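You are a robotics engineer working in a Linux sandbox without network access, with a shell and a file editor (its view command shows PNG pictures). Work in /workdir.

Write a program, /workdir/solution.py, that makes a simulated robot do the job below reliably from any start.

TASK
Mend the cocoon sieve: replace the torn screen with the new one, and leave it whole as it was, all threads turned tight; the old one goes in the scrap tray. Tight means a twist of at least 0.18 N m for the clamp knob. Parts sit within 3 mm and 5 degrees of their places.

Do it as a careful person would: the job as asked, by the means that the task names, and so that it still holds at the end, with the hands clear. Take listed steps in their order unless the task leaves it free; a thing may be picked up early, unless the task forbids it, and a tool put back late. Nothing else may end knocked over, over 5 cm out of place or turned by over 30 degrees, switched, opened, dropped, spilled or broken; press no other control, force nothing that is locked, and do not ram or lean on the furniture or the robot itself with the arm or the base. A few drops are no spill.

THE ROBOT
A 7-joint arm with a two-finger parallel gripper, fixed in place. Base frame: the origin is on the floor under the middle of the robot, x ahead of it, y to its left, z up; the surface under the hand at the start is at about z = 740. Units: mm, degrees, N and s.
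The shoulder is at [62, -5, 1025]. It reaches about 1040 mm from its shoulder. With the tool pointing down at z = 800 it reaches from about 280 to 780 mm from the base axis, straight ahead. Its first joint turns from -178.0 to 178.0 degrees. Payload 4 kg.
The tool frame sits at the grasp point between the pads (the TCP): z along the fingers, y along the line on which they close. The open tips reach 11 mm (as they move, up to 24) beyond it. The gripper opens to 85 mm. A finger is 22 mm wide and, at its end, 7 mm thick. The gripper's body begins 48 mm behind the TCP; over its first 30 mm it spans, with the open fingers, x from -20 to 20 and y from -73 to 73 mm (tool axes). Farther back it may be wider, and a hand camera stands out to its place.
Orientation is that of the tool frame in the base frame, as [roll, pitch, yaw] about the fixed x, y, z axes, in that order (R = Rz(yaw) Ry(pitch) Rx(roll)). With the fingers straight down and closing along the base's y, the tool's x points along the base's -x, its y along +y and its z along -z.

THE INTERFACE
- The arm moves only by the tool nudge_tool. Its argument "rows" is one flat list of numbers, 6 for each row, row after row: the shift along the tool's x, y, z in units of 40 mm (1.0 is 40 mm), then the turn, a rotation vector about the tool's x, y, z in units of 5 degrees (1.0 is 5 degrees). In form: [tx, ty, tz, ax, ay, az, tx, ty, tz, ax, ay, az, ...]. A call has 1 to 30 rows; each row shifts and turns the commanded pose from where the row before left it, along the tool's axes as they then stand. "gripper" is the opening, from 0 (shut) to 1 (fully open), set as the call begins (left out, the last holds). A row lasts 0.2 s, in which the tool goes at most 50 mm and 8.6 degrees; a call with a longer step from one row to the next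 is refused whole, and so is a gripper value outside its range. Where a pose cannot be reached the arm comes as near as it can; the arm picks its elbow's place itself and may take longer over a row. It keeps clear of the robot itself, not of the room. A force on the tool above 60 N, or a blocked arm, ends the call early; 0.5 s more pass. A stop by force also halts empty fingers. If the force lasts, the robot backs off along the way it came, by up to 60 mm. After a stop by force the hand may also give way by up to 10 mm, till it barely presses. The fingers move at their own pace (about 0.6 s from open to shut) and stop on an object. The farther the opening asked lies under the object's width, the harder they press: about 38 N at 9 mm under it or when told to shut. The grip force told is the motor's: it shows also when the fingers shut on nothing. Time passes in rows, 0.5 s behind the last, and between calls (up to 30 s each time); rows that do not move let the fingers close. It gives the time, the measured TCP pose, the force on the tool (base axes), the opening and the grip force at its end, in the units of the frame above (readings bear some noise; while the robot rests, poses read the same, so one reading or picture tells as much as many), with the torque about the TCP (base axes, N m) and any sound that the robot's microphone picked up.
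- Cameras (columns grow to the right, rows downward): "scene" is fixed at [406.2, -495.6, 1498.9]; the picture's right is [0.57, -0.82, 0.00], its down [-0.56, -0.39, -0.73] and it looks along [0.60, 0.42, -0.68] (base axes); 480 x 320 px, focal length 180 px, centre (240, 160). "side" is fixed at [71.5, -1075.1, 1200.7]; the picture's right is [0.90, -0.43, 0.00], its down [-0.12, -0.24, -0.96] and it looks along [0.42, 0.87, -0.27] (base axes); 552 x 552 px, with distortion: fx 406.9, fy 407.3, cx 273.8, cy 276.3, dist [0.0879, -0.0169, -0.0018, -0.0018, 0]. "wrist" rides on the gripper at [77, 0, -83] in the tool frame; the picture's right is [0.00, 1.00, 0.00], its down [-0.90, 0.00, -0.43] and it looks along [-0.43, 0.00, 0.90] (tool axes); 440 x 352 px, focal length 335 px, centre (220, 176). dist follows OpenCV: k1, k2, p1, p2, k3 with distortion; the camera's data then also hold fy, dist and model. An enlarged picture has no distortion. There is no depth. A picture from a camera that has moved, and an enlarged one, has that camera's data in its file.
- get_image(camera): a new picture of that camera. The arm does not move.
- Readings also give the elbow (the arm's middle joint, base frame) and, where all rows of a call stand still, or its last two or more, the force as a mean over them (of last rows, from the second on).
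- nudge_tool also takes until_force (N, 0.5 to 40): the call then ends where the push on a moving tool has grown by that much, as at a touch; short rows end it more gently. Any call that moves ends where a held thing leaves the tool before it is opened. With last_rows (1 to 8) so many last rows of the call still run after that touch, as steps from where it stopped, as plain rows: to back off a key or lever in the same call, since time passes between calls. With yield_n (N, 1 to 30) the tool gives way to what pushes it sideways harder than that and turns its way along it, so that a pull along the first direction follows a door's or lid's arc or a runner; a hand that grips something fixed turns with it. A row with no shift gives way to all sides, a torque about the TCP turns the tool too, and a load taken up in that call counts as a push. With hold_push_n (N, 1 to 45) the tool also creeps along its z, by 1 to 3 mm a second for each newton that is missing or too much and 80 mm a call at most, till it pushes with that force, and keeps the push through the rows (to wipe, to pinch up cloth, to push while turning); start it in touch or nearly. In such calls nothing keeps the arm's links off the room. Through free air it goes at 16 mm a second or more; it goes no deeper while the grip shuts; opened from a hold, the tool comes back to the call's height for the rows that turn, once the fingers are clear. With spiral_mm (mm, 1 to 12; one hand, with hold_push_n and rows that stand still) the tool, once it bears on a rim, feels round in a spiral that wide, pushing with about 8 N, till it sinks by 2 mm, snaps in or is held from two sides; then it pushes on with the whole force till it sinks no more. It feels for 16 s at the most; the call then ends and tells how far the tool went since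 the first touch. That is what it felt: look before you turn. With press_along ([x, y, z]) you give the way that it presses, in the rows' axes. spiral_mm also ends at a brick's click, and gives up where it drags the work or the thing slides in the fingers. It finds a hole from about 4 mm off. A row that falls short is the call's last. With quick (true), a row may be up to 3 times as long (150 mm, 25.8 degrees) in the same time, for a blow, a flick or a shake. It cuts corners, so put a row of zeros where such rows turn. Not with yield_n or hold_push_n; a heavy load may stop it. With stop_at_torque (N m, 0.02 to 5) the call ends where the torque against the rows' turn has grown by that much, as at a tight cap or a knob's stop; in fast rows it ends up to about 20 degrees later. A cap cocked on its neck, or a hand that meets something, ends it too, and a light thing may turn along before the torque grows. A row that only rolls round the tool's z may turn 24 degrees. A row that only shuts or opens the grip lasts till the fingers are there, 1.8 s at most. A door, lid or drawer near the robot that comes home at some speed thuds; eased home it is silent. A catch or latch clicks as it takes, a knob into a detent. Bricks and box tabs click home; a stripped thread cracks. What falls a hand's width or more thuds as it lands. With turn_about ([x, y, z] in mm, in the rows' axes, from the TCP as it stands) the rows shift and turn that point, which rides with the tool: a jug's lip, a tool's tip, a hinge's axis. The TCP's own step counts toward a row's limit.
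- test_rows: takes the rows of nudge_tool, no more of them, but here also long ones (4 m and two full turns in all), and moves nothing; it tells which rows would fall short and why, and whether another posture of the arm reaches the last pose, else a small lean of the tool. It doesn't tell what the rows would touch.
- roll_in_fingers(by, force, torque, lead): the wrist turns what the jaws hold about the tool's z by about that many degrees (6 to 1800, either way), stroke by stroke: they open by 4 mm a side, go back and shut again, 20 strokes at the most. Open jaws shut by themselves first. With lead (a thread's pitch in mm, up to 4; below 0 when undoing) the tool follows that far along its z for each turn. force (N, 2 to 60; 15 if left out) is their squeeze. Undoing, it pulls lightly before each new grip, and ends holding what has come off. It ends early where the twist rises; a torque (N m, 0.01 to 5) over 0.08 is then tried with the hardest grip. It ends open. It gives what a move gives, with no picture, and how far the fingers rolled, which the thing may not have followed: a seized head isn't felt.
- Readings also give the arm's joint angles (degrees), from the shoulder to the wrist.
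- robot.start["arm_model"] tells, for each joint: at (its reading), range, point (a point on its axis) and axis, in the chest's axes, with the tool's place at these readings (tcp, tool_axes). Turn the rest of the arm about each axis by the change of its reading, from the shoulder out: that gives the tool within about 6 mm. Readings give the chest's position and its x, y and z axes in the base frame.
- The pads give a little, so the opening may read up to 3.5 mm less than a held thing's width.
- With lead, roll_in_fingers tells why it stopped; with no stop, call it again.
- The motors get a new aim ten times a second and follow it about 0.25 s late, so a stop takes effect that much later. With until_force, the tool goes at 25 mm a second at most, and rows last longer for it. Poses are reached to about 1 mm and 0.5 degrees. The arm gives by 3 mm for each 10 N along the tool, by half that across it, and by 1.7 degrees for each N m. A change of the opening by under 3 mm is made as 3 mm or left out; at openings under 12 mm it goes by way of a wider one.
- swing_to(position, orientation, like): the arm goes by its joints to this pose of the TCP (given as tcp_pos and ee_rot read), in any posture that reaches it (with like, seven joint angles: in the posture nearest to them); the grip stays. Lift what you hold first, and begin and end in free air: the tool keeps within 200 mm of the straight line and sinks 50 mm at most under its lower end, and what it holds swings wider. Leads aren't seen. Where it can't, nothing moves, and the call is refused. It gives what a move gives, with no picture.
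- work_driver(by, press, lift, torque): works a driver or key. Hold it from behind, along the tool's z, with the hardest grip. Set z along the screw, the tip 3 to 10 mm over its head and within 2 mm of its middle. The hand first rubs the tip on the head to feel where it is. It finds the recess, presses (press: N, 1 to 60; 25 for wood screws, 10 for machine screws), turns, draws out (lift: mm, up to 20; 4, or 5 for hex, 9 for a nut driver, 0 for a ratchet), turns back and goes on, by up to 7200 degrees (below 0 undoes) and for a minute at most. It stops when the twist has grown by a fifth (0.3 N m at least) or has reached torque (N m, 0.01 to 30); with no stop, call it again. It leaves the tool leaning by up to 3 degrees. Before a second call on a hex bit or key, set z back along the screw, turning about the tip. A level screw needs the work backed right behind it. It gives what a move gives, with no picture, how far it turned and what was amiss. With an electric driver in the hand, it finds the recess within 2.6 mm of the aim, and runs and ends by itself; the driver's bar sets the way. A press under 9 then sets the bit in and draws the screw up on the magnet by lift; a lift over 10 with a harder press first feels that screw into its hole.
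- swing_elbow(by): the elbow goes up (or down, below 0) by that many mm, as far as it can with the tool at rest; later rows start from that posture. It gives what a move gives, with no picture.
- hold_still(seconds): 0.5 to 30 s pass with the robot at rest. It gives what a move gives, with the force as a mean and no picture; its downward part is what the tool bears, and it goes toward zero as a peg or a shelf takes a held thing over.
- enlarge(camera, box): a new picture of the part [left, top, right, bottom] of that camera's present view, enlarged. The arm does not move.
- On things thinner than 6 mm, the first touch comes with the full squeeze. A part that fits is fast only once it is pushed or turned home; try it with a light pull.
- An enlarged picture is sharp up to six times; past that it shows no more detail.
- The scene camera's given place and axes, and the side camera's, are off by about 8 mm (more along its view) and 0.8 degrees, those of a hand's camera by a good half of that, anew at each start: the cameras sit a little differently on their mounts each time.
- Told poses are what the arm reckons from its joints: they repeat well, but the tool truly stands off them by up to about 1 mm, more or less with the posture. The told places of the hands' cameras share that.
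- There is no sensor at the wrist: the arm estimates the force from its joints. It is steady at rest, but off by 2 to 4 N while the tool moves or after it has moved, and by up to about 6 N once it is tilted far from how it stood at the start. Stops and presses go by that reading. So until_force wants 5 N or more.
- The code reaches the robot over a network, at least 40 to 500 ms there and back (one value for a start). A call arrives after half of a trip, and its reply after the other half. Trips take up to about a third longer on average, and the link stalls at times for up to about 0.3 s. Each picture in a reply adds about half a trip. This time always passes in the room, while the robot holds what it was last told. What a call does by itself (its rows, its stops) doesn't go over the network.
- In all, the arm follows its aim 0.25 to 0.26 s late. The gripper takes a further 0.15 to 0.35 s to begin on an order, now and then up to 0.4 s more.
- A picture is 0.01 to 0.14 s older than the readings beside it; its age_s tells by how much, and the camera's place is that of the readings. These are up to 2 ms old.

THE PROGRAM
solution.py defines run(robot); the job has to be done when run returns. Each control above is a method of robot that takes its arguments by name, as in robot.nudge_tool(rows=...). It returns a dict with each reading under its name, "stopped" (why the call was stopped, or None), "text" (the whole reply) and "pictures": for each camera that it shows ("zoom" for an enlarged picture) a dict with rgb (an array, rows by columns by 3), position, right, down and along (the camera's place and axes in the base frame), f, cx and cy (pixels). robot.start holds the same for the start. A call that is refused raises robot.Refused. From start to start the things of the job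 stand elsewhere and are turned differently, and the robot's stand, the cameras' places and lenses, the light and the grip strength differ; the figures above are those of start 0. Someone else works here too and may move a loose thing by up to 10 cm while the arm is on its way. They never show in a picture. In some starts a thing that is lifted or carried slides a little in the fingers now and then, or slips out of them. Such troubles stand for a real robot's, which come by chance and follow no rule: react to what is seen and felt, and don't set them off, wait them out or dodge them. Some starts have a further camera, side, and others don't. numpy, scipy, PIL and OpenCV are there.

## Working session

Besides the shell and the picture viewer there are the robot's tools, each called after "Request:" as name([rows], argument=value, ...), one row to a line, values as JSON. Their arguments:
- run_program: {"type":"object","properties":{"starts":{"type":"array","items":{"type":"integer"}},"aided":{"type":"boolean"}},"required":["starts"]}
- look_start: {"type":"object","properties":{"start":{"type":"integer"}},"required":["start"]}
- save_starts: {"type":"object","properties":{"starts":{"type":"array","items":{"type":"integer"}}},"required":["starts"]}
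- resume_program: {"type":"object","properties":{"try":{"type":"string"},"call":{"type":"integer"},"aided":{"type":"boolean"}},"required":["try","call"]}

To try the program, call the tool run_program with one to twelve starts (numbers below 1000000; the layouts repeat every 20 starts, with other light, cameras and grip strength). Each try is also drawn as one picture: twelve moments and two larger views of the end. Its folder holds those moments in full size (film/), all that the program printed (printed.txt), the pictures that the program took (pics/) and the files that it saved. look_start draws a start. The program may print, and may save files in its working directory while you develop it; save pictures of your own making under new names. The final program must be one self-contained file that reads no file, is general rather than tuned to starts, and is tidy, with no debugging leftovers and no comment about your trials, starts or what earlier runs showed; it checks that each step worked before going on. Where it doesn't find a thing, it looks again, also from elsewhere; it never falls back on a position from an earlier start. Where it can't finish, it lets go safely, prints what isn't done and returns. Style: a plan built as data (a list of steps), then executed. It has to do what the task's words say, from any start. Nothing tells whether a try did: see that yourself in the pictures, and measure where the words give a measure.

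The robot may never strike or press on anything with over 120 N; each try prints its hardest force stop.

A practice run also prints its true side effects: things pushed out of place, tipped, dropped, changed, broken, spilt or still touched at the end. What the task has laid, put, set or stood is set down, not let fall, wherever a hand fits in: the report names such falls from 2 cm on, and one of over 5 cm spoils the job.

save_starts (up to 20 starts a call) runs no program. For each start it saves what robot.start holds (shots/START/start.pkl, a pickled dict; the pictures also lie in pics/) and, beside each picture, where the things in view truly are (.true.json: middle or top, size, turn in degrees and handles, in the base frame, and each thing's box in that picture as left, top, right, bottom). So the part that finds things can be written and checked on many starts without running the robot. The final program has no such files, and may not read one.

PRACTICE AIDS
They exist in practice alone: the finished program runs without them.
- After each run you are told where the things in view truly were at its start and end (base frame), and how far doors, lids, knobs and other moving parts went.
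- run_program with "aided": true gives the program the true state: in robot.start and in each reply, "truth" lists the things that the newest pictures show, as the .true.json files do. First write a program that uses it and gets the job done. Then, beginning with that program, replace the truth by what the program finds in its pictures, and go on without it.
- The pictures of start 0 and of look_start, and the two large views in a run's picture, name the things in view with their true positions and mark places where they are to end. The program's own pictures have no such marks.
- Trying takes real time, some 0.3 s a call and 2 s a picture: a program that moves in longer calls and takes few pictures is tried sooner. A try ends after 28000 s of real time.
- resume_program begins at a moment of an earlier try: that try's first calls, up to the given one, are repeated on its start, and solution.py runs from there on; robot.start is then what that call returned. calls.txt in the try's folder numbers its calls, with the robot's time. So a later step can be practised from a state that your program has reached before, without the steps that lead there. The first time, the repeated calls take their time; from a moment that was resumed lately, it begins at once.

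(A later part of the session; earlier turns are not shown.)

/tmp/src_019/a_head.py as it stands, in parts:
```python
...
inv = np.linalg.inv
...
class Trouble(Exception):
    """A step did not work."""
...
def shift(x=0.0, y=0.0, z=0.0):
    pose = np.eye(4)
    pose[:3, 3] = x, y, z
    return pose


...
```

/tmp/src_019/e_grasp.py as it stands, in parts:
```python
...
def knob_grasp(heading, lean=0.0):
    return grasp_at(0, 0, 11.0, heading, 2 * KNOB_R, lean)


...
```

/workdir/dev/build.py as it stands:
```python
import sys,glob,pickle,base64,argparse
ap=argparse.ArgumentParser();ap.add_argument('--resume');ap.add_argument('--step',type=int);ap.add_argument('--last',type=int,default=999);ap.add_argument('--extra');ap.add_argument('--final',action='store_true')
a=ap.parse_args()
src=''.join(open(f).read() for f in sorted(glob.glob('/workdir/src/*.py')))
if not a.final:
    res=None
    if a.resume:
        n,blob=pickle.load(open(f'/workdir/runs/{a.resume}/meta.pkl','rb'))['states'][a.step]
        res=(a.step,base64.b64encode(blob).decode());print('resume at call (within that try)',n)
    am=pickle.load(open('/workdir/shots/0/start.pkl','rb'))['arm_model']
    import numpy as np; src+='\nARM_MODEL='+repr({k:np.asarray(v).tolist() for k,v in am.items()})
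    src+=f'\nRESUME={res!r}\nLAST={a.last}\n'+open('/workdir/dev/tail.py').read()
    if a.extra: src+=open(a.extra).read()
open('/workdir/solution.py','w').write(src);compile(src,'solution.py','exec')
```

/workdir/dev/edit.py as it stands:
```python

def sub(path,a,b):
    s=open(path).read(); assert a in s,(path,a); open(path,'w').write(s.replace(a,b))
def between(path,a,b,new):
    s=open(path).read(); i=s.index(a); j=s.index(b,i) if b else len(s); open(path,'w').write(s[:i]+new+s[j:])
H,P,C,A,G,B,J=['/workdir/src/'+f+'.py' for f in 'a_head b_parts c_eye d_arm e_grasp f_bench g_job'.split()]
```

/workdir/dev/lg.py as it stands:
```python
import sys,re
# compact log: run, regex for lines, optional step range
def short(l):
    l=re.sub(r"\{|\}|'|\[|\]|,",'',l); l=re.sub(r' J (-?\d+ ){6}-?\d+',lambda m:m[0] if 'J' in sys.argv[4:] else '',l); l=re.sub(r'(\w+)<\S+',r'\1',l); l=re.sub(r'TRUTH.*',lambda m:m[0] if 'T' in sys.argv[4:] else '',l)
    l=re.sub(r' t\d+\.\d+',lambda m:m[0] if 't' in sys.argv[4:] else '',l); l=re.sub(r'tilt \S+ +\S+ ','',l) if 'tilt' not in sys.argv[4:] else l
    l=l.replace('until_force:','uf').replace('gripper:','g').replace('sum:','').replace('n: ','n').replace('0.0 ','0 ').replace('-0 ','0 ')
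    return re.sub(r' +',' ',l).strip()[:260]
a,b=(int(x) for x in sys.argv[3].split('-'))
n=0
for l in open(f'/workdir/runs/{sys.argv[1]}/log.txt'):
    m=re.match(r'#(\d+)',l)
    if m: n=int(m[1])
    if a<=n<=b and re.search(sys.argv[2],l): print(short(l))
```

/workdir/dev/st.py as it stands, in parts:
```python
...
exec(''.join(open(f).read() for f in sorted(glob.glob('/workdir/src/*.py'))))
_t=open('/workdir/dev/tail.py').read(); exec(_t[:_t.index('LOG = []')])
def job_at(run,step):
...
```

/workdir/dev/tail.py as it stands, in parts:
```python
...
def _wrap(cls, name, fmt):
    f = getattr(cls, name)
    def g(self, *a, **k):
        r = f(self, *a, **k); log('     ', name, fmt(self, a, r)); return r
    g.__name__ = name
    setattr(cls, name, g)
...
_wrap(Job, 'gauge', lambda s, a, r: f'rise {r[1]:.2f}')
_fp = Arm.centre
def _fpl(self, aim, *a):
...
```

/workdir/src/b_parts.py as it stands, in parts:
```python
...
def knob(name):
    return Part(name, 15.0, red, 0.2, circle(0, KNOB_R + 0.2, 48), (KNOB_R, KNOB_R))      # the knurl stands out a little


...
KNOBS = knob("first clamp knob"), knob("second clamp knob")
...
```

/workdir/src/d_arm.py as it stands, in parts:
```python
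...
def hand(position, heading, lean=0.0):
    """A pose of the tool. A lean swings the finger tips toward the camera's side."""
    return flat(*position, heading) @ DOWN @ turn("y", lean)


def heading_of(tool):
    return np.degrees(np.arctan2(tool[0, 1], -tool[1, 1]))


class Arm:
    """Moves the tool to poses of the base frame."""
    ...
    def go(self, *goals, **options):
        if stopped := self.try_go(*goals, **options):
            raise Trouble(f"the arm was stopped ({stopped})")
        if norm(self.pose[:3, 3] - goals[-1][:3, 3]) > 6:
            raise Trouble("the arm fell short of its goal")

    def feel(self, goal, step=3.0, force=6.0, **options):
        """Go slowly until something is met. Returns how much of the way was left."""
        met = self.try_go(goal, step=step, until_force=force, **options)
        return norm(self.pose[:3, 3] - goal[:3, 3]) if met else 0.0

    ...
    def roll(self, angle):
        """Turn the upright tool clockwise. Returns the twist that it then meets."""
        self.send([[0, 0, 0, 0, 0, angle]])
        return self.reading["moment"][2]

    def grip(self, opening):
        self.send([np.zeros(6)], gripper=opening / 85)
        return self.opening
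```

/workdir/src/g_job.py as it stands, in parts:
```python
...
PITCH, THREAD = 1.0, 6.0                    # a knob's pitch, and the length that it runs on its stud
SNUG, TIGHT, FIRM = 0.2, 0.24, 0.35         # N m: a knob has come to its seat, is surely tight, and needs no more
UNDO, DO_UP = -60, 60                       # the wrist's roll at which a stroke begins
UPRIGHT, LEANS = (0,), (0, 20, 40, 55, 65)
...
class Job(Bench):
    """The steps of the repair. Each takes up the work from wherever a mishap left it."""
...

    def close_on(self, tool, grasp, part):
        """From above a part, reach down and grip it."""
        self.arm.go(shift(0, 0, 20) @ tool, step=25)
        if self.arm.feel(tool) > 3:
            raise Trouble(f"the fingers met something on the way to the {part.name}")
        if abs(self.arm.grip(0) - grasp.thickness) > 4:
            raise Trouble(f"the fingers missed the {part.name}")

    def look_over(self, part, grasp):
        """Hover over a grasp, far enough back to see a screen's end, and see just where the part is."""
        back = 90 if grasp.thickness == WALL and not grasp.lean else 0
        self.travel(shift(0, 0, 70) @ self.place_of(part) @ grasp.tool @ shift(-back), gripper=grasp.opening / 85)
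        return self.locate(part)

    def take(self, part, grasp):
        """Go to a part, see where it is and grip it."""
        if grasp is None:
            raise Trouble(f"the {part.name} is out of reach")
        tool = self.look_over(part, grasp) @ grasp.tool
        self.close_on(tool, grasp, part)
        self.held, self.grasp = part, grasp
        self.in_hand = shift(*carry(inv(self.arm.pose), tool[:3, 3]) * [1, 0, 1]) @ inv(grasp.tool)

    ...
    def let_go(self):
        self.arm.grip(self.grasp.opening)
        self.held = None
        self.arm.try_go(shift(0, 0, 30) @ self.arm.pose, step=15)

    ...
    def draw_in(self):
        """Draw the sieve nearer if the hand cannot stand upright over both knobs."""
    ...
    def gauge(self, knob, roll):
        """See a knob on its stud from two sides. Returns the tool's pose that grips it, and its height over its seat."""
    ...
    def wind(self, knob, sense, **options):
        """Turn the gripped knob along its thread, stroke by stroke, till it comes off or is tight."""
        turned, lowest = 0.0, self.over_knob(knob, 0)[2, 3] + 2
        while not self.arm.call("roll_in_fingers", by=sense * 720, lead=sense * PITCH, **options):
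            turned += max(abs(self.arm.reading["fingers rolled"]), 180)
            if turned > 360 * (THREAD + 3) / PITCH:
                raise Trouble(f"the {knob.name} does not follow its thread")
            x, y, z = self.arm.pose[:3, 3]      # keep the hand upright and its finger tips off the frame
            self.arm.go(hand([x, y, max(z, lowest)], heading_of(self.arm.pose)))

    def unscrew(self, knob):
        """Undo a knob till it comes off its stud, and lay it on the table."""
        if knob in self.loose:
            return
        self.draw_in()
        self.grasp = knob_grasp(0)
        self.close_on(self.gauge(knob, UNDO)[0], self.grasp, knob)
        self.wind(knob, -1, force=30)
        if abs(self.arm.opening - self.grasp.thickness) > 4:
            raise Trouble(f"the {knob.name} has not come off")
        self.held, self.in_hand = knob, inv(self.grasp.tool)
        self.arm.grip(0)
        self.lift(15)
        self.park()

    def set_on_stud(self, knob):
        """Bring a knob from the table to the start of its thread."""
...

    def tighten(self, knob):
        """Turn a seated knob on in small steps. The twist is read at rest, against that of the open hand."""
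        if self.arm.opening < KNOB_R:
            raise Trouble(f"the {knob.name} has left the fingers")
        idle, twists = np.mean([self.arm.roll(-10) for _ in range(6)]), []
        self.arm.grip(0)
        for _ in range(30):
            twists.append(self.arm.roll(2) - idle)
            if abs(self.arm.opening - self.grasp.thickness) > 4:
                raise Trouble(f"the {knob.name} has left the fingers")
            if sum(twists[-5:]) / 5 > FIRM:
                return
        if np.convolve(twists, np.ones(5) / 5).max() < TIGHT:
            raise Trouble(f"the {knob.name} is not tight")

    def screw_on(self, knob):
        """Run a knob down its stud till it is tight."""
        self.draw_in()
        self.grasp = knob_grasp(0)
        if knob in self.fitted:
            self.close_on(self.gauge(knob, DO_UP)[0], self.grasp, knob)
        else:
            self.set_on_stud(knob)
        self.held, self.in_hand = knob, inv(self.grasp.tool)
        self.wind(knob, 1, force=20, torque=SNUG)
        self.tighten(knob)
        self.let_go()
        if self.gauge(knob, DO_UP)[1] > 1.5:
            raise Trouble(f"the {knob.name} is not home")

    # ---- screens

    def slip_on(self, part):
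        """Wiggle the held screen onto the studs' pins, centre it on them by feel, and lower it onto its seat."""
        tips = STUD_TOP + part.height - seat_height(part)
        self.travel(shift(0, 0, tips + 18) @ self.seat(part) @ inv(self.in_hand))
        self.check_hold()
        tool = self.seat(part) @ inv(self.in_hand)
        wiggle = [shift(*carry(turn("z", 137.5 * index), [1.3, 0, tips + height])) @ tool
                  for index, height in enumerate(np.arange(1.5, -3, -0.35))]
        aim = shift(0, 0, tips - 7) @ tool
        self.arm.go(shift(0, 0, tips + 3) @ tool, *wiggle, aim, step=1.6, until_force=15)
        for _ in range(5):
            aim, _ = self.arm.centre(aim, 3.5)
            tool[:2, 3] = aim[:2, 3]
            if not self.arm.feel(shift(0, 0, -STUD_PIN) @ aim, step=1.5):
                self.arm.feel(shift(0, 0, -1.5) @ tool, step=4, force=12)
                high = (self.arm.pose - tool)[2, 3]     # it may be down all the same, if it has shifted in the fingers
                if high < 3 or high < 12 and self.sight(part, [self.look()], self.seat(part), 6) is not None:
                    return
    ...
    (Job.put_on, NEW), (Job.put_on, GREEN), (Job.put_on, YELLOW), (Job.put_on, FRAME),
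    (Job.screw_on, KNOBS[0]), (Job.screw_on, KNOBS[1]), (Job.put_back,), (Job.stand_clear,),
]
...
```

Request:
run_program(starts=[89,90], aided=true)

```text
start 89: the program ran to its end; ended at 662 s after 239 calls; force stops 0; side effects: none; picture: runs/035_start89/film.png
truly, at the start (base frame, mm): sieve pan middle [438.0, 36.0, 809.0], turned -144.0 degrees; new screen middle [724.0, -408.0, 751.0], turned -93.0 degrees; green screen middle [438.0, 36.0, 817.0], turned -144.0 degrees; yellow screen middle [438.0, 36.0, 839.0], turned -144.0 degrees; clamp frame middle [438.0, 36.0, 858.0], turned -144.0 degrees; clamp knob middle [513.0, 91.0, 873.0], turned -144.0 degrees; clamp knob middle [363.0, -19.0, 873.0], turned -144.0 degrees; torn screen middle [438.0, 36.0, 795.0], turned -144.0 degrees; scrap tray top [710.0, 148.0, 744.0], turned -86.0 degrees
truly, at the end (base frame, mm): sieve pan middle [437.0, 36.0, 809.0], turned -144.0 degrees; new screen middle [724.0, -408.0, 751.0], turned -93.0 degrees; green screen middle [437.0, 36.0, 817.0], turned -144.0 degrees; yellow screen middle [437.0, 36.0, 839.0], turned -144.0 degrees; clamp frame middle [436.0, 36.0, 858.0], turned -145.0 degrees; clamp knob middle [513.0, 90.0, 873.0], turned 164.0 degrees; clamp knob middle [362.0, -18.0, 873.0], turned 64.0 degrees; torn screen middle [437.0, 36.0, 795.0], turned -144.0 degrees; scrap tray top [710.0, 148.0, 744.0], turned -86.0 degrees; scrap tray middle [710.0, 148.0, 757.0], turned -86.0 degrees

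start 90: the program ran to its end; ended at 684 s after 241 calls; force stops 0; side effects: none; picture: runs/035_start90/film.png
truly, at the start (base frame, mm): sieve pan middle [544.0, -287.0, 809.0], turned 135.0 degrees; new screen middle [625.0, -535.0, 751.0], turned -85.0 degrees; green screen middle [544.0, -287.0, 817.0], turned 135.0 degrees; yellow screen middle [544.0, -287.0, 839.0], turned 135.0 degrees; clamp frame middle [544.0, -287.0, 858.0], turned 135.0 degrees; clamp knob middle [609.0, -353.0, 873.0], turned 135.0 degrees; clamp knob middle [478.0, -221.0, 873.0], turned 135.0 degrees; torn screen middle [544.0, -287.0, 795.0], turned 135.0 degrees; scrap tray top [618.0, 53.0, 744.0], turned -100.0 degrees
truly, at the end (base frame, mm): sieve pan middle [543.0, -287.0, 809.0], turned 134.0 degrees; new screen middle [625.0, -535.0, 751.0], turned -85.0 degrees; green screen middle [543.0, -286.0, 817.0], turned 135.0 degrees; yellow screen middle [543.0, -286.0, 839.0], turned 134.0 degrees; clamp frame middle [543.0, -286.0, 858.0], turned 134.0 degrees; clamp knob middle [608.0, -353.0, 873.0], turned 87.0 degrees; clamp knob middle [478.0, -220.0, 873.0], turned -179.0 degrees; torn screen middle [542.0, -286.0, 795.0], turned 135.0 degrees; scrap tray top [618.0, 53.0, 744.0], turned -100.0 degrees; scrap tray middle [618.0, 53.0, 757.0], turned -100.0 degrees; aerator leaflet middle [889.0, -65.0, 873.0], turned -90.0 degrees
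```

```bash
cd /workdir; for s in 89 90; do echo == $s; grep '^X\|Error\|TROUB' runs/035_start$s/log.txt | tr -d "[],'" | tr -s ' '| cut -c1-200; done
```

```text
== 89
X == first clamp knob (0 512.0 91.0 0 -144.0 858.0)
X 511.7 91.5 894.4 F 1.1 -1.5 0.03 0.01 0.08 -0.03 w 27.9 (-8 512.0 91.0 0 -144.0 858.0)
X 511.6 91.5 894.4 F 0.0 -1.6 0.11 0.08 0.11 0.04 w 27.9 (-15 512.0 91.0 0 -144.0 858.0)
X 511.6 91.5 894.3 F 0.4 0.6 0.05 0.09 0.06 -0. w 27.9 (-24 512.0 91.0 0 -144.0 858.0)
X 511.5 91.5 894.3 F 0.9 -1.6 0.12 0.07 0.04 0.03 w 27.9 (-31 512.0 91.0 0 -144.0 858.0)
X 511.5 91.6 894.3 F -0.4 -2.2 0.06 -0.01 -0.01 -0.02 w 27.9 (-39 512.0 91.0 0 -144.0 858.0)
X 511.5 91.6 894.2 F -1.3 -1.8 0.01 -0.03 0.03 0.03 w 27.9 (-46 512.0 91.0 0 -144.0 858.0)
X 511.5 91.6 894.0 F 0.7 -0.8 -0.01 0.1 0.01 0.13 w 27.9 (-53 512.0 91.0 0 -144.0 858.0)
X 511.8 91.7 894.1 F 0.7 -1.2 0.06 0.19 0.19 0.15 w 27.9 (-57 513.0 91.0 0 -144.0 858.0)
X 511.4 92.2 894.3 F 0.2 -0.3 0.11 0.15 0.08 0.01 w 27.6 (-59 513.0 92.0 0 -144.0 858.0)
X 511.5 92.1 894.5 F 1.5 0.8 0.01 -0.05 0.08 0.09 w 27.2 (-60 513.0 91.0 0 -144.0 858.0)
X 512.5 91.9 894.9 F 0.7 0.0 0.16 0.1 0.17 0.27 w 27.2 (-65 514.0 91.0 0 -144.0 858.0)
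X == second clamp knob (-118 362.0 -18.0 0 -145.0 858.0)
X 360.2 -16.6 895.4 F 0.8 -0.9 0.26 0.19 0.1 0.17 w 27.2 (-118 362.0 -18.0 0 -145.0 858.0)
X 360.3 -16.5 895.4 F -0.2 -1.5 0.23 0.29 0.1 0.16 w 26.8 (-123 362.0 -18.0 0 -145.0 858.0)
X 360.4 -16.4 895.3 F 1.2 -0.8 0.23 0.13 0.17 0.18 w 27.2 (-130 362.0 -18.0 0 -145.0 858.0)
X 360.5 -16.5 895.2 F 1.0 0.5 0.31 0.26 0.26 0.28 w 27.2 (-136 362.0 -18.0 0 -145.0 858.0)
X 360.6 -16.4 895.2 F 0.9 -1.8 0.34 0.26 0.39 0.44 w 27.2 (-143 362.0 -18.0 0 -145.0 858.0)
X 360.4 -16.7 895.2 F 2.3 -1.1 0.28 0.43 0.3 0.41 w 27.6 (-147 362.0 -18.0 0 -145.0 858.0)
X 360.6 -16.6 895.1 F 0.9 -1.2 0.35 0.24 0.37 0.31 w 27.9 (-148 362.0 -18.0 0 -145.0 858.0)
X 360.5 -17.0 895.1 F 1.0 -1.2 0.3 0.2 0.23 0.08 w 27.6 (-148 362.0 -18.0 0 -145.0 858.0)
X 360.6 -16.7 895.1 F 1.3 -1.9 -0.01 0.05 0.25 0.16 w 27.2 (-148 362.0 -18.0 0 -145.0 858.0)
X 360.8 -16.6 895.0 F 1.0 -1.5 0.37 0.46 0.48 0.32 w 27.6 (-150 362.0 -18.0 0 -145.0 858.0)
X 360.6 -16.7 894.9 F 0.9 -0.6 0.3 0.37 0.21 0.31 w 27.9 (-151 362.0 -18.0 0 -145.0 858.0)
== 90
X == first clamp knob (0 609.0 -353.0 0 135.0 858.0)
X 608.5 -353.2 893.0 F 1.8 -2.9 0.08 0.07 0.07 0.05 w 27.3 (-8 609.0 -353.0 0 135.0 858.0)
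X 608.6 -353.2 893.0 F -1.8 -0.3 0.07 0.06 0.12 0.1 w 27.3 (-16 609.0 -353.0 0 135.0 858.0)
X 608.6 -353.1 893.0 F 0.3 1.8 0.02 0.07 0.08 0.09 w 27.3 (-24 609.0 -353.0 0 135.0 858.0)
X 608.5 -353.1 892.9 F -1.3 -0.5 0.1 0.08 0.14 0.13 w 27.3 (-32 609.0 -353.0 0 135.0 858.0)
X 608.5 -353.1 892.9 F -1.6 0.0 0.16 0.04 0.24 0.16 w 27.3 (-40 609.0 -353.0 0 135.0 858.0)
X 608.3 -353.2 892.9 F -1.8 0.5 0.18 0.19 0.2 0.16 w 27.3 (-48 609.0 -353.0 0 135.0 858.0)
X 608.1 -353.4 892.8 F 0.4 -3.1 0.14 0.14 0.13 0.13 w 27.3 (-55 608.0 -353.0 0 135.0 858.0)
X 608.1 -353.3 892.7 F 0.6 -2.7 0.17 0.12 0.13 0.14 w 27.3 (-63 608.0 -353.0 0 135.0 858.0)
X 608.0 -353.6 892.6 F 1.6 -4.3 -0.04 0.21 0.15 0.21 w 27.3 (-69 608.0 -354.0 0 134.0 858.0)
X 608.5 -353.3 892.5 F 0.2 -2.3 0.28 0.18 0.29 0.23 w 27.6 (-77 609.0 -354.0 0 135.0 858.0)
X 608.3 -353.2 892.5 F -1.2 -3.1 0.22 0.19 0.31 0.25 w 27.6 (-83 609.0 -354.0 0 134.0 858.0)
X == second clamp knob (98 478.0 -220.0 0 134.0 858.0)
X 477.9 -220.8 895.8 F -0.8 -1.2 0.14 0.09 0.21 0.18 w 27.9 (91 478.0 -220.0 0 134.0 858.0)
X 477.9 -220.8 895.8 F -2.9 -1.9 0.12 0.21 0.29 0.3 w 27.9 (84 478.0 -220.0 0 134.0 858.0)
X 477.8 -220.6 895.7 F -1.4 -0.2 0.22 0.17 0.11 0.11 w 27.3 (82 478.0 -220.0 0 134.0 858.0)
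X 477.8 -220.5 895.7 F 0.0 -1.4 0.15 0.18 0.33 0.27 w 27.3 (77 478.0 -220.0 0 134.0 858.0)
X 477.8 -220.4 895.7 F -0.7 -0.6 0.28 0.24 0.35 0.35 w 27.3 (70 478.0 -220.0 0 134.0 858.0)
X 477.9 -220.4 895.6 F -1.2 -1.1 0.29 0.26 0.39 0.34 w 27.3 (63 478.0 -220.0 0 134.0 858.0)
X 477.9 -220.4 895.5 F -2.0 0.3 0.39 0.39 0.46 0.51 w 27.3 (57 478.0 -220.0 0 134.0 858.0)
X 478.0 -220.3 895.3 F 0.7 -2.3 0.58 0.38 0.46 0.55 w 27.6 (51 478.0 -220.0 0 134.0 858.0)
X 478.3 -220.2 895.1 F -0.3 0.5 0.51 0.49 0.42 0.5 w 27.9 (48 478.0 -220.0 0 134.0 858.0)
X 477.9 -220.5 895.0 F 0.3 -0.4 0.43 0.37 0.42 0.38 w 27.9 (47 478.0 -220.0 0 134.0 858.0)
X 477.9 -220.5 895.0 F -0.5 -0.2 0.34 0.28 0.12 0.04 w 27.6 (47 478.0 -220.0 0 134.0 858.0)
```

```bash
cd /workdir && cat > /tmp/e.py <<'E'
exec(open('/workdir/dev/edit.py').read())
sub(J,'''SNUG, TIGHT, FIRM = 0.2, 0.24, 0.35         # N m: a knob has come to its seat, is surely tight, and needs no more
''','''SNUG, TIGHT, FIRM = 0.2, 0.26, 0.33         # N m as read: a knob is on its seat, is tight, needs no more
''')
between(J,'    def close_on(','    def look_over(','''    def reach_for(self, part, tool):
        """From above a part, lower the open fingers round it."""
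        self.arm.go(shift(0, 0, 20) @ tool, step=25)
        if self.arm.feel(tool) > 3:
            raise Trouble(f"the fingers met something on the way to the {part.name}")

    def clasp(self, part, grasp):
        if abs(self.arm.grip(0) - grasp.thickness) > 4:
            raise Trouble(f"the fingers missed the {part.name}")
        self.held, self.grasp, self.in_hand = part, grasp, inv(grasp.tool)

    def check_grip(self):
        if self.arm.opening < self.grasp.thickness - 4:
            raise Trouble(f"the {self.held.name} has left the fingers")

''')
sub(J,'''        self.close_on(tool, grasp, part)
        self.held, self.grasp = part, grasp
''','''        self.reach_for(part, tool)
        self.clasp(part, grasp)
''')
sub(J,'''        self.grasp = knob_grasp(0)
        self.close_on(self.gauge(knob, UNDO)[0], self.grasp, knob)
        self.wind(knob, -1, force=30)
        if abs(self.arm.opening - self.grasp.thickness) > 4:
            raise Trouble(f"the {knob.name} has not come off")
        self.held, self.in_hand = knob, inv(self.grasp.tool)
        self.arm.grip(0)
''','''        self.reach_for(knob, self.gauge(knob, UNDO)[0])
        self.clasp(knob, knob_grasp(0))
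        self.wind(knob, -1, force=30)
        if self.arm.opening > self.grasp.thickness + 4:
            raise Trouble(f"the {knob.name} has not come off")
        self.arm.grip(0)
''')
sub(J,'''            self.arm.go(hand([x, y, max(z, lowest)], heading_of(self.arm.pose)))
''','''            self.arm.go(hand([x, y, max(z, lowest)], heading_of(self.arm.pose)))
        self.check_grip()
''')
between(J,'    def tighten(','    # ---- screens','''    def screw_on(self, knob):
        """Run a knob down its stud till it is snug."""
        self.draw_in()
        if knob in self.fitted:
            self.reach_for(knob, self.gauge(knob, DO_UP)[0])
            self.clasp(knob, knob_grasp(0))
        else:
            self.set_on_stud(knob)
        self.wind(knob, 1, force=20, torque=SNUG)
        self.let_go()
        if self.gauge(knob, DO_UP)[1] > 1.5:
            raise Trouble(f"the {knob.name} is not home")

    def turn_home(self, knob):
        """Give a snug knob up to a sixth of a turn in small steps. Returns the twist that it bore, as read at rest."""
        self.reach_for(knob, self.gauge(knob, -10)[0])
        idle, twists, borne = np.mean([self.arm.roll(-10) for _ in range(6)]), [], 0.0
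        self.clasp(knob, knob_grasp(0))
        while len(twists) < 30 and borne < FIRM:
            twists.append(self.arm.roll(2) - idle)
            self.check_grip()
            borne = max(borne, sum(twists[-5:]) / 5)
        self.let_go()
        return borne

    def tighten(self, knob):
        """Tighten a knob. The other has to be on, or the screens would tip instead of being clamped."""
        for _ in range(3):
            if knob in self.fitted and self.turn_home(knob) > TIGHT:
                return
            self.screw_on(knob)
        raise Trouble(f"the {knob.name} does not come tight")

''')
sub(J,'''    (Job.screw_on, KNOBS[0]), (Job.screw_on, KNOBS[1]), (Job.put_back,), (Job.stand_clear,),''','''    (Job.screw_on, KNOBS[0]), (Job.screw_on, KNOBS[1]), (Job.tighten, KNOBS[1]), (Job.tighten, KNOBS[0]),
    (Job.put_back,), (Job.stand_clear,),''')
sub('/workdir/dev/tail.py',"_fp = Arm.centre","_wrap(Job, 'turn_home', lambda s, a, r: f'borne {r:.2f}')\n_fp = Arm.centre")
E
python3 /tmp/e.py; grep -n 'close_on' src/*.py; sed -n '/def free_hand/,/def attempt/p' src/g_job.py
```

```text
    def free_hand(self):
        """Lay down what the hand still holds, or find out whether what it lost lies on its seat."""
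        part = self.held
        if part is None:
            if self.arm.reading["grasp_force"] > 1:
                self.arm.grip(min(self.arm.opening + 16, 85))
        elif abs(self.arm.grip(0) - self.grasp.thickness) > 4:
            last = self.arm.pose @ self.in_hand
            self.held = None
            self.fitted = [other for other in self.fitted if other is not part]
            self.loose.pop(part, None)
            if self.is_seated(part, last):
                self.fitted.append(part)
            else:
                self.loose[part] = last
        elif part in self.fitted or part in self.loose:
            over = (self.arm.pose @ self.in_hand - self.place_of(part))[2, 3]
            self.arm.feel(shift(0, 0, -over - 1.5) @ self.arm.pose)
            self.let_go()
        elif self.arm.feel(self.arm.raised(self.arm.pose, self.table + CLEAR), step=5, force=20):
            raise Trouble(f"the {part.name} does not lift")
        else:
            self.park()

    def attempt(self, step, *parts):
```

```bash
cd /workdir && python3 dev/build.py
```

```text
(no output)
```

Request:
run_program(starts=[87,89,82,88,91,92,93,94], aided=true)

```text
start 87: the program ran to its end; ended at 1465 s after 370 calls; force stops 0; side effects: none; picture: runs/036_start87/film.png
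truly, at the start (base frame, mm): sieve pan middle [563.0, 51.0, 809.0], turned -171.0 degrees; new screen middle [814.0, -463.0, 751.0], turned -97.0 degrees; green screen middle [563.0, 51.0, 817.0], turned -171.0 degrees; yellow screen middle [563.0, 51.0, 839.0], turned -171.0 degrees; clamp frame middle [563.0, 51.0, 858.0], turned -171.0 degrees; clamp knob middle [655.0, 66.0, 873.0], turned -171.0 degrees; clamp knob middle [471.0, 37.0, 873.0], turned -171.0 degrees; torn screen middle [563.0, 51.0, 795.0], turned -171.0 degrees; scrap tray top [800.0, 102.0, 744.0], turned -86.0 degrees
truly, at the end (base frame, mm): sieve pan middle [563.0, 52.0, 809.0], turned -171.0 degrees; new screen middle [563.0, 52.0, 795.0], turned -171.0 degrees; green screen middle [563.0, 51.0, 817.0], turned -170.0 degrees; yellow screen middle [564.0, 52.0, 839.0], turned -170.0 degrees; clamp frame middle [562.0, 52.0, 858.0], turned -171.0 degrees; clamp knob middle [655.0, 67.0, 873.0], turned -117.0 degrees; clamp knob middle [471.0, 37.0, 873.0], turned -133.0 degrees; torn screen middle [801.0, 101.0, 755.0], turned -86.0 degrees; scrap tray top [800.0, 102.0, 744.0], turned -86.0 degrees; scrap tray middle [800.0, 102.0, 757.0], turned -86.0 degrees
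DONE

start 89: the program ran to its end; ended at 1573 s after 459 calls; force stops 0; side effects: none; picture: runs/036_start89/film.png
truly, at the start (base frame, mm): sieve pan middle [438.0, 36.0, 809.0], turned -144.0 degrees; new screen middle [724.0, -408.0, 751.0], turned -93.0 degrees; green screen middle [438.0, 36.0, 817.0], turned -144.0 degrees; yellow screen middle [438.0, 36.0, 839.0], turned -144.0 degrees; clamp frame middle [438.0, 36.0, 858.0], turned -144.0 degrees; clamp knob middle [513.0, 91.0, 873.0], turned -144.0 degrees; clamp knob middle [363.0, -19.0, 873.0], turned -144.0 degrees; torn screen middle [438.0, 36.0, 795.0], turned -144.0 degrees; scrap tray top [710.0, 148.0, 744.0], turned -86.0 degrees
truly, at the end (base frame, mm): sieve pan middle [438.0, 36.0, 809.0], turned -144.0 degrees; new screen middle [436.0, 36.0, 795.0], turned -144.0 degrees; green screen middle [437.0, 36.0, 817.0], turned -144.0 degrees; yellow screen middle [438.0, 37.0, 839.0], turned -144.0 degrees; clamp frame middle [436.0, 36.0, 858.0], turned -144.0 degrees; clamp knob middle [513.0, 90.0, 873.0], turned -141.0 degrees; clamp knob middle [362.0, -19.0, 873.0], turned 26.0 degrees; torn screen middle [710.0, 150.0, 755.0], turned -85.0 degrees; scrap tray top [710.0, 148.0, 744.0], turned -86.0 degrees
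Trouble: the clamp frame does not lift.
Trouble: the fingers missed the second clamp knob.
DONE

start 82: the program ran to its end; ended at 1568 s after 455 calls; force stops 0; side effects: none; picture: runs/036_start82/film.png
truly, at the start (base frame, mm): sieve pan middle [543.0, -275.0, 809.0], turned -164.0 degrees; new screen middle [744.0, -567.0, 751.0], turned -98.0 degrees; green screen middle [543.0, -275.0, 817.0], turned -164.0 degrees; yellow screen middle [543.0, -275.0, 839.0], turned -164.0 degrees; clamp frame middle [543.0, -275.0, 858.0], turned -164.0 degrees; clamp knob middle [632.0, -250.0, 873.0], turned -164.0 degrees; clamp knob middle [453.0, -300.0, 873.0], turned -164.0 degrees; torn screen middle [543.0, -275.0, 795.0], turned -164.0 degrees; scrap tray top [653.0, 71.0, 744.0], turned -108.0 degrees; scrap tray middle [653.0, 71.0, 757.0], turned -108.0 degrees
truly, at the end (base frame, mm): sieve pan middle [543.0, -274.0, 809.0], turned -164.0 degrees; new screen middle [543.0, -274.0, 795.0], turned -164.0 degrees; green screen middle [543.0, -274.0, 817.0], turned -164.0 degrees; yellow screen middle [544.0, -274.0, 839.0], turned -164.0 degrees; clamp frame middle [543.0, -274.0, 858.0], turned -164.0 degrees; clamp knob middle [633.0, -249.0, 873.0], turned -58.0 degrees; clamp knob middle [454.0, -299.0, 873.0], turned 163.0 degrees; torn screen middle [653.0, 69.0, 755.0], turned -108.0 degrees; scrap tray top [653.0, 71.0, 744.0], turned -108.0 degrees
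Trouble: the scrap tray is not where it should be.
Trouble: the second clamp knob does not go onto its stud.
DONE

start 88: the program ran to its end; ended at 1217 s after 356 calls; force stops 0; side effects: none; picture: runs/036_start88/film.png
truly, at the start (base frame, mm): sieve pan middle [495.0, -49.0, 809.0], turned 167.0 degrees; new screen middle [741.0, -483.0, 751.0], turned -90.0 degrees; green screen middle [495.0, -49.0, 817.0], turned 167.0 degrees; yellow screen middle [495.0, -49.0, 839.0], turned 167.0 degrees; clamp frame middle [495.0, -49.0, 858.0], turned 167.0 degrees; clamp knob middle [586.0, -70.0, 873.0], turned 167.0 degrees; clamp knob middle [404.0, -28.0, 873.0], turned 167.0 degrees; torn screen middle [495.0, -49.0, 795.0], turned 167.0 degrees; scrap tray top [745.0, -84.0, 744.0], turned -102.0 degrees; scrap tray middle [745.0, -84.0, 757.0], turned -102.0 degrees
truly, at the end (base frame, mm): sieve pan middle [495.0, -50.0, 809.0], turned 167.0 degrees; new screen middle [496.0, -49.0, 795.0], turned 168.0 degrees; green screen middle [496.0, -49.0, 817.0], turned 168.0 degrees; yellow screen middle [496.0, -50.0, 839.0], turned 167.0 degrees; clamp frame middle [495.0, -50.0, 858.0], turned 167.0 degrees; clamp knob middle [646.0, 9.0, 747.0], turned -84.0 degrees; clamp knob middle [355.0, -144.0, 747.0], turned -59.0 degrees; torn screen middle [745.0, -85.0, 755.0], turned -102.0 degrees; scrap tray top [745.0, -84.0, 744.0], turned -102.0 degrees
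Trouble: the first clamp knob has slid in the fingers.
Trouble: the fingers missed the first clamp knob.
Trouble: the first clamp knob is out of reach.
Trouble: the first clamp knob is out of reach.
FAILED Trouble('gave up at step 15')

start 91: the program ran to its end; ended at 1837 s after 516 calls; force stops 0; side effects: none; picture: runs/036_start91/film.png
truly, at the start (base frame, mm): sieve pan middle [690.0, -298.0, 809.0], turned 177.0 degrees; new screen middle [846.0, -588.0, 751.0], turned -98.0 degrees; green screen middle [690.0, -298.0, 817.0], turned 177.0 degrees; yellow screen middle [690.0, -298.0, 839.0], turned 177.0 degrees; clamp frame middle [690.0, -298.0, 858.0], turned 177.0 degrees; clamp knob middle [783.0, -303.0, 873.0], turned 177.0 degrees; clamp knob middle [597.0, -292.0, 873.0], turned 177.0 degrees; torn screen middle [690.0, -298.0, 795.0], turned 177.0 degrees; scrap tray top [740.0, -1.0, 744.0], turned -111.0 degrees
truly, at the end (base frame, mm): sieve pan middle [690.0, -298.0, 809.0], turned 176.0 degrees; new screen middle [690.0, -298.0, 795.0], turned 176.0 degrees; green screen middle [690.0, -297.0, 817.0], turned 176.0 degrees; yellow screen middle [690.0, -298.0, 839.0], turned 176.0 degrees; clamp frame middle [689.0, -298.0, 858.0], turned 176.0 degrees; clamp knob middle [783.0, -304.0, 873.0], turned -152.0 degrees; clamp knob middle [597.0, -292.0, 873.0], turned -135.0 degrees; torn screen middle [740.0, -1.0, 755.0], turned -111.0 degrees; scrap tray top [740.0, -1.0, 744.0], turned -111.0 degrees; scrap tray middle [740.0, -1.0, 757.0], turned -111.0 degrees
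Trouble: the new screen sticks on the studs.
DONE

start 92: the program ran to its end; ended at 893 s after 257 calls; force stops 0; side effects: none; picture: runs/036_start92/film.png
truly, at the start (base frame, mm): sieve pan middle [366.0, -66.0, 809.0], turned -129.0 degrees; new screen middle [706.0, -408.0, 751.0], turned -91.0 degrees; green screen middle [366.0, -66.0, 817.0], turned -129.0 degrees; yellow screen middle [366.0, -66.0, 839.0], turned -129.0 degrees; clamp frame middle [366.0, -66.0, 858.0], turned -129.0 degrees; clamp knob middle [424.0, 7.0, 873.0], turned -129.0 degrees; clamp knob middle [307.0, -138.0, 873.0], turned -129.0 degrees; torn screen middle [366.0, -66.0, 795.0], turned -129.0 degrees; scrap tray top [645.0, -67.0, 744.0], turned -64.0 degrees; scrap tray middle [645.0, -67.0, 757.0], turned -64.0 degrees
truly, at the end (base frame, mm): sieve pan middle [366.0, -66.0, 809.0], turned -129.0 degrees; new screen middle [685.0, -502.0, 751.0], turned -92.0 degrees; green screen middle [498.0, -445.0, 751.0], turned -129.0 degrees; yellow screen middle [510.0, 169.0, 751.0], turned -129.0 degrees; clamp frame middle [452.0, -239.0, 748.0], turned -128.0 degrees; clamp knob middle [354.0, 144.0, 747.0], turned 65.0 degrees; clamp knob middle [283.0, -228.0, 747.0], turned 11.0 degrees; torn screen middle [645.0, -68.0, 755.0], turned 116.0 degrees; scrap tray top [645.0, -67.0, 744.0], turned -64.0 degrees
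Trouble: the fingers met something on the way to the new screen.
Trouble: not found: sieve pan.
Trouble: not found: sieve pan.
Trouble: not found: sieve pan.
FAILED Trouble('gave up at step 11')

start 93: the program ran to its end; ended at 1275 s after 456 calls; force stops 0; side effects: none; picture: runs/036_start93/film.png
truly, at the start (base frame, mm): sieve pan middle [339.0, 55.0, 809.0], turned -139.0 degrees; new screen middle [699.0, -376.0, 751.0], turned -93.0 degrees; green screen middle [339.0, 55.0, 817.0], turned -139.0 degrees; yellow screen middle [339.0, 55.0, 839.0], turned -139.0 degrees; clamp frame middle [339.0, 55.0, 858.0], turned -139.0 degrees; clamp knob middle [410.0, 116.0, 873.0], turned -139.0 degrees; clamp knob middle [269.0, -5.0, 873.0], turned -139.0 degrees; torn screen middle [339.0, 55.0, 795.0], turned -139.0 degrees; scrap tray top [614.0, -7.0, 744.0], turned -82.0 degrees
truly, at the end (base frame, mm): sieve pan middle [344.0, 56.0, 809.0], turned -140.0 degrees; new screen middle [344.0, 56.0, 795.0], turned -140.0 degrees; green screen middle [654.0, -299.0, 751.0], turned -125.0 degrees; yellow screen middle [522.0, 229.0, 751.0], turned -154.0 degrees; clamp frame middle [390.0, -144.0, 748.0], turned -139.0 degrees; clamp knob middle [354.0, 252.0, 747.0], turned 38.0 degrees; clamp knob middle [246.0, -215.0, 747.0], turned 13.0 degrees; torn screen middle [615.0, -7.0, 755.0], turned 98.0 degrees; scrap tray top [614.0, -7.0, 744.0], turned -82.0 degrees; cocoon sieve leaflet middle [889.0, -415.0, 873.0], turned -90.0 degrees; scrap tray middle [614.0, -7.0, 757.0], turned -82.0 degrees
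Trouble: the green screen sticks on the studs.
Trouble: the green screen sticks on the studs.
Trouble: the green screen sticks on the studs.
Trouble: the green screen sticks on the studs.
FAILED Trouble('gave up at step 12')

start 94: the program ran to its end; ended at 1476 s after 382 calls; force stops 0; side effects: none; picture: runs/036_start94/film.png
truly, at the start (base frame, mm): sieve pan middle [536.0, -262.0, 809.0], turned 152.0 degrees; new screen middle [644.0, -510.0, 751.0], turned -81.0 degrees; green screen middle [536.0, -262.0, 817.0], turned 152.0 degrees; yellow screen middle [536.0, -262.0, 839.0], turned 152.0 degrees; clamp frame middle [536.0, -262.0, 858.0], turned 152.0 degrees; clamp knob middle [618.0, -305.0, 873.0], turned 152.0 degrees; clamp knob middle [453.0, -219.0, 873.0], turned 152.0 degrees; torn screen middle [536.0, -262.0, 795.0], turned 152.0 degrees; scrap tray top [648.0, 35.0, 744.0], turned -84.0 degrees
truly, at the end (base frame, mm): sieve pan middle [535.0, -262.0, 809.0], turned 152.0 degrees; new screen middle [535.0, -262.0, 795.0], turned 151.0 degrees; green screen middle [535.0, -261.0, 817.0], turned 151.0 degrees; yellow screen middle [536.0, -262.0, 839.0], turned 152.0 degrees; clamp frame middle [534.0, -261.0, 858.0], turned 152.0 degrees; clamp knob middle [617.0, -306.0, 873.0], turned -20.0 degrees; clamp knob middle [453.0, -218.0, 873.0], turned -138.0 degrees; torn screen middle [650.0, 36.0, 755.0], turned 96.0 degrees; scrap tray top [648.0, 35.0, 744.0], turned -84.0 degrees; scrap tray middle [648.0, 35.0, 757.0], turned -84.0 degrees
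DONE
```

```bash
cd /workdir; for r in runs/036*; do echo "$(basename $r): $(tr '\n' ' ' < $r/printed.txt) $(grep -o 'borne.*' $r/log.txt | tr '\n' ' ') | $(grep -c 'turn_home' $r/log.txt) | $(grep "lead': 1.0" $r/log.txt | grep STOP | grep -o "fingers rolled: [0-9.]*', 'strokes: [0-9]*" | sed -E "s/fingers rolled: //; s/', 'strokes: /\//" | tr '\n' ' ')"; done
```

```text
036_start82: Trouble: the scrap tray is not where it should be. Trouble: the second clamp knob does not go onto its stud. DONE  borne 0.35 borne 0.35  | 78 | 27.0/2 48.0/2 
036_start87: DONE  borne 0.36 borne 0.37  | 54 | 71.0/3 27.0/2 
036_start88: Trouble: the first clamp knob has slid in the fingers. Trouble: the fingers missed the first clamp knob. Trouble: the first clamp knob is out of reach. Trouble: the first clamp knob is out of reach. FAILED Trouble('gave up at step 15')   | 0 | 
036_start89: Trouble: the clamp frame does not lift. Trouble: the fingers missed the second clamp knob. DONE  borne 0.35 borne 0.33  | 58 | 65.0/2 42.0/2 
036_start91: Trouble: the new screen sticks on the studs. DONE  borne 0.33 borne 0.34  | 50 | 61.0/3 17.0/2 
036_start92: Trouble: the fingers met something on the way to the new screen. Trouble: not found: sieve pan. Trouble: not found: sieve pan. Trouble: not found: sieve pan. FAILED Trouble('gave up at step 11')   | 0 | 
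036_start93: Trouble: the green screen sticks on the studs. Trouble: the green screen sticks on the studs. Trouble: the green screen sticks on the studs. Trouble: the green screen sticks on the studs. FAILED Trouble('gave up at step 12')   | 0 | 
036_start94: DONE  borne 0.36 borne 0.35  | 50 | 42.0/2 17.0/2 
```

```bash
cd /workdir && grep -n 'TROUBLE\|==== step 1[0-3]' runs/036_start93/log.txt | cut -c1-100; python3 dev/lg.py 036_start93 'TRUTH|fit |check_hold|centre|STOP|TROUBLE' 150-262 T J | sed -E 's/STOP stopped in row ([0-9]+).*/S\1/' | cut -c1-200 | head -75
```

```text
197:==== step 10 after call 125 scrap ['torn screen']
223:==== step 11 after call 142 put_on ['new screen']
265:==== step 12 after call 166 put_on ['green screen']
345:!!!! TROUBLE the green screen sticks on the studs
459:!!!! TROUBLE the green screen sticks on the studs
577:!!!! TROUBLE the green screen sticks on the studs
696:!!!! TROUBLE the green screen sticks on the studs
709:!!!! TROUBLE gave up at step 12
#150 pic33 look TRUTH new screen 426.0 -38.0 923.0 -139.0 1
fit new screen 425.61 -37.39 934.82 yaw 41.09 tilt 0.14 -0.1 q 0.98
fit new screen 425.61 -37.4 934.79 yaw 41.08 tilt 0.14 -0.1 q 0.98
check_hold slid -0.14 0.06 1.19 -0. -0.04 -0.01
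#151 pic34 look TRUTH new screen 426.0 -38.0 924.0 -139.0 1
fit sieve pan 340.46 54.53 783.8 yaw 41.12 q 1.00
#153 pic35 look TRUTH new screen 341.0 55.0 906.0 -139.0 0
fit new screen 340.73 54.81 916.99 yaw 41.00 q 0.97
fit new screen 340.73 54.81 916.99 yaw 41.00 q 0.97
check_hold slid -0.22 -0.07 0.81 -0. -0.08 -0.04
centre -0.2 -0.01 play 2.8 res -0.61 0.07
#166 pic36 look TRUTH new screen 340 55.0 795.0 -139.0 0
fit new screen 340.15 54.99 805.96 yaw 41.42 q 0.97
fit green screen 474.56 -287.29 761.82 yaw 41.40 q 0.99
#174 pic38 look TRUTH green screen 425.0 -35.0 923.0 -139.0 1
fit green screen 424.8 -34.62 933.19 yaw 41.50 q 0.98
fit green screen 424.8 -34.62 933.2 yaw 41.50 q 0.98
check_hold slid -0.14 0.05 -0.01 -0. -0.02 -0.06
#175 pic39 look TRUTH green screen 425.0 -35.0 923.0 -139.0 0
fit new screen 340.44 54.94 805.96 yaw 41.55 q 0.97
#177 pic40 look TRUTH green screen 342.0 55.0 907.0 -138.0 1
fit green screen 341.45 55.19 917.25 yaw 41.79 tilt 0.23 -0. q 1.00
fit green screen 341.45 55.19 917.24 yaw 41.79 q 1.00
check_hold slid -0.17 -0.07 -0.29 -0. -0.05 -0.05
centre -0.28 0.81 play 2.9 res -0.33 0.13
#186 slip_on uf 12 n15 0.3 -0.2 56.2 0.5 0.5 -0.2 320.4 104.7 882.3 179.3 -0.3 41.4 F -0.7 -1.3 0.9 M 0.13 -0.25 -0.05 w 8.0 J 15 12 -8 130 4 38 15 S6
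centre 0.53 0.74 play 6.2 res 0.88 -0.01
#194 slip_on uf 12 n15 -0.6 0.8 58.6 0.3 -0.5 0 319.9 106.2 885.6 179.3 -0.4 41.7 F -2.4 0.2 -0.1 M -0.16 0 -0.07 w 8.0 J 15 11 -9 130 4 39 15 S6
centre 1.34 -0. play 6.2 res -0.17 0.12
#201 slip_on uf 6.0 n6 0.2 -0.1 8.2 -0.4 0.2 0.2 321.2 107.1 896.3 -179.5 0.1 41.8 F -2.1 1.7 -5.2 M 0.47 0.37 0.28 w 8.8 J 14 10 -9 128 2 42 18 S6
centre 0.89 1.44 play 6.0 res 0.1 1.44
#208 slip_on uf 6.0 n8 -0.1 -1.4 11.4 0.1 -0.2 -0.3 324.2 105.3 898.1 179.9 -0.4 41.3 F -3.9 0.8 -4.2 M 0.61 -0.05 -0.27 w 8.4 J 14 10 -9 128 2 42 17 S8
centre -0.57 0.88 play 5.2 res 0.21 1.22
#215 slip_on uf 6.0 n8 -0.1 -1.2 11.2 0.1 0.4 0.7 324.6 102.9 901.1 179.4 -0.1 42.1 F 0.8 2.0 -2.5 M 0.24 0.19 0.37 w 8.0 J 14 10 -9 127 3 43 17 S5
!!!! TROUBLE the green screen sticks on the studs
#220 set_down uf 6.0 n9 1.5 0.6 41.1 -0.1 0.2 -0.4 454.6 -236.8 779.7 179.8 0 41.3 F -1.3 -1.3 -1.5 M 0.2 -0.14 -0.07 w 8.0 J -30 41 2 103 -3 36 75 S9
#224 pic41 look TRUTH sieve pan 342.0 56.0 809.0 -140 0; new screen 342.0 56.0 795.0 -139.0 0; green screen 474.0 -288.0 751.0 -139.0 0
fit green screen 473.53 -287.86 761.88 yaw 40.89 q 1.00
fit green screen 473.82 -287.56 761.71 yaw 40.88 q 0.99
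#250 pic51 look TRUTH green screen 429.0 -32.0 923.0 -138.0 1
fit green screen 428.41 -31.82 933.66 yaw 42.17 q 1.00
fit green screen 428.41 -31.82 933.66 yaw 42.16 q 1.00
check_hold slid -1.03 0.03 0.14 -0. -0.03 -0.05
#251 pic52 look TRUTH green screen 429.0 -33.0 923.0 -138.0 1
fit new screen 342.46 56.9 805.79 yaw 40.65 tilt 0. -0. q 0.96
#253 pic53 look TRUTH green screen 342.0 57.0 907.0 -139.0 0
fit green screen 342.09 57.66 917.85 yaw 40.52 tilt 0.06 -0.24 q 1.00
fit green screen 342.09 57.66 917.85 yaw 40.52 tilt 0.06 -0.24 q 1.00
check_hold slid -1.07 -0.07 -0.18 -0. -0.07 -0.06
centre -0.57 1.23 play 3.3 res -0.62 0.73
#261 slip_on uf 6.0 n9 0.7 -0.7 12.2 -0.2 0.2 -0.5 324.4 106.5 895.1 180 0.5 40.5 F -2.1 0.8 -0.5 M 0.01 -0.02 0 w 8.0 J 1 12 -24 127 8 43 10 S9
```

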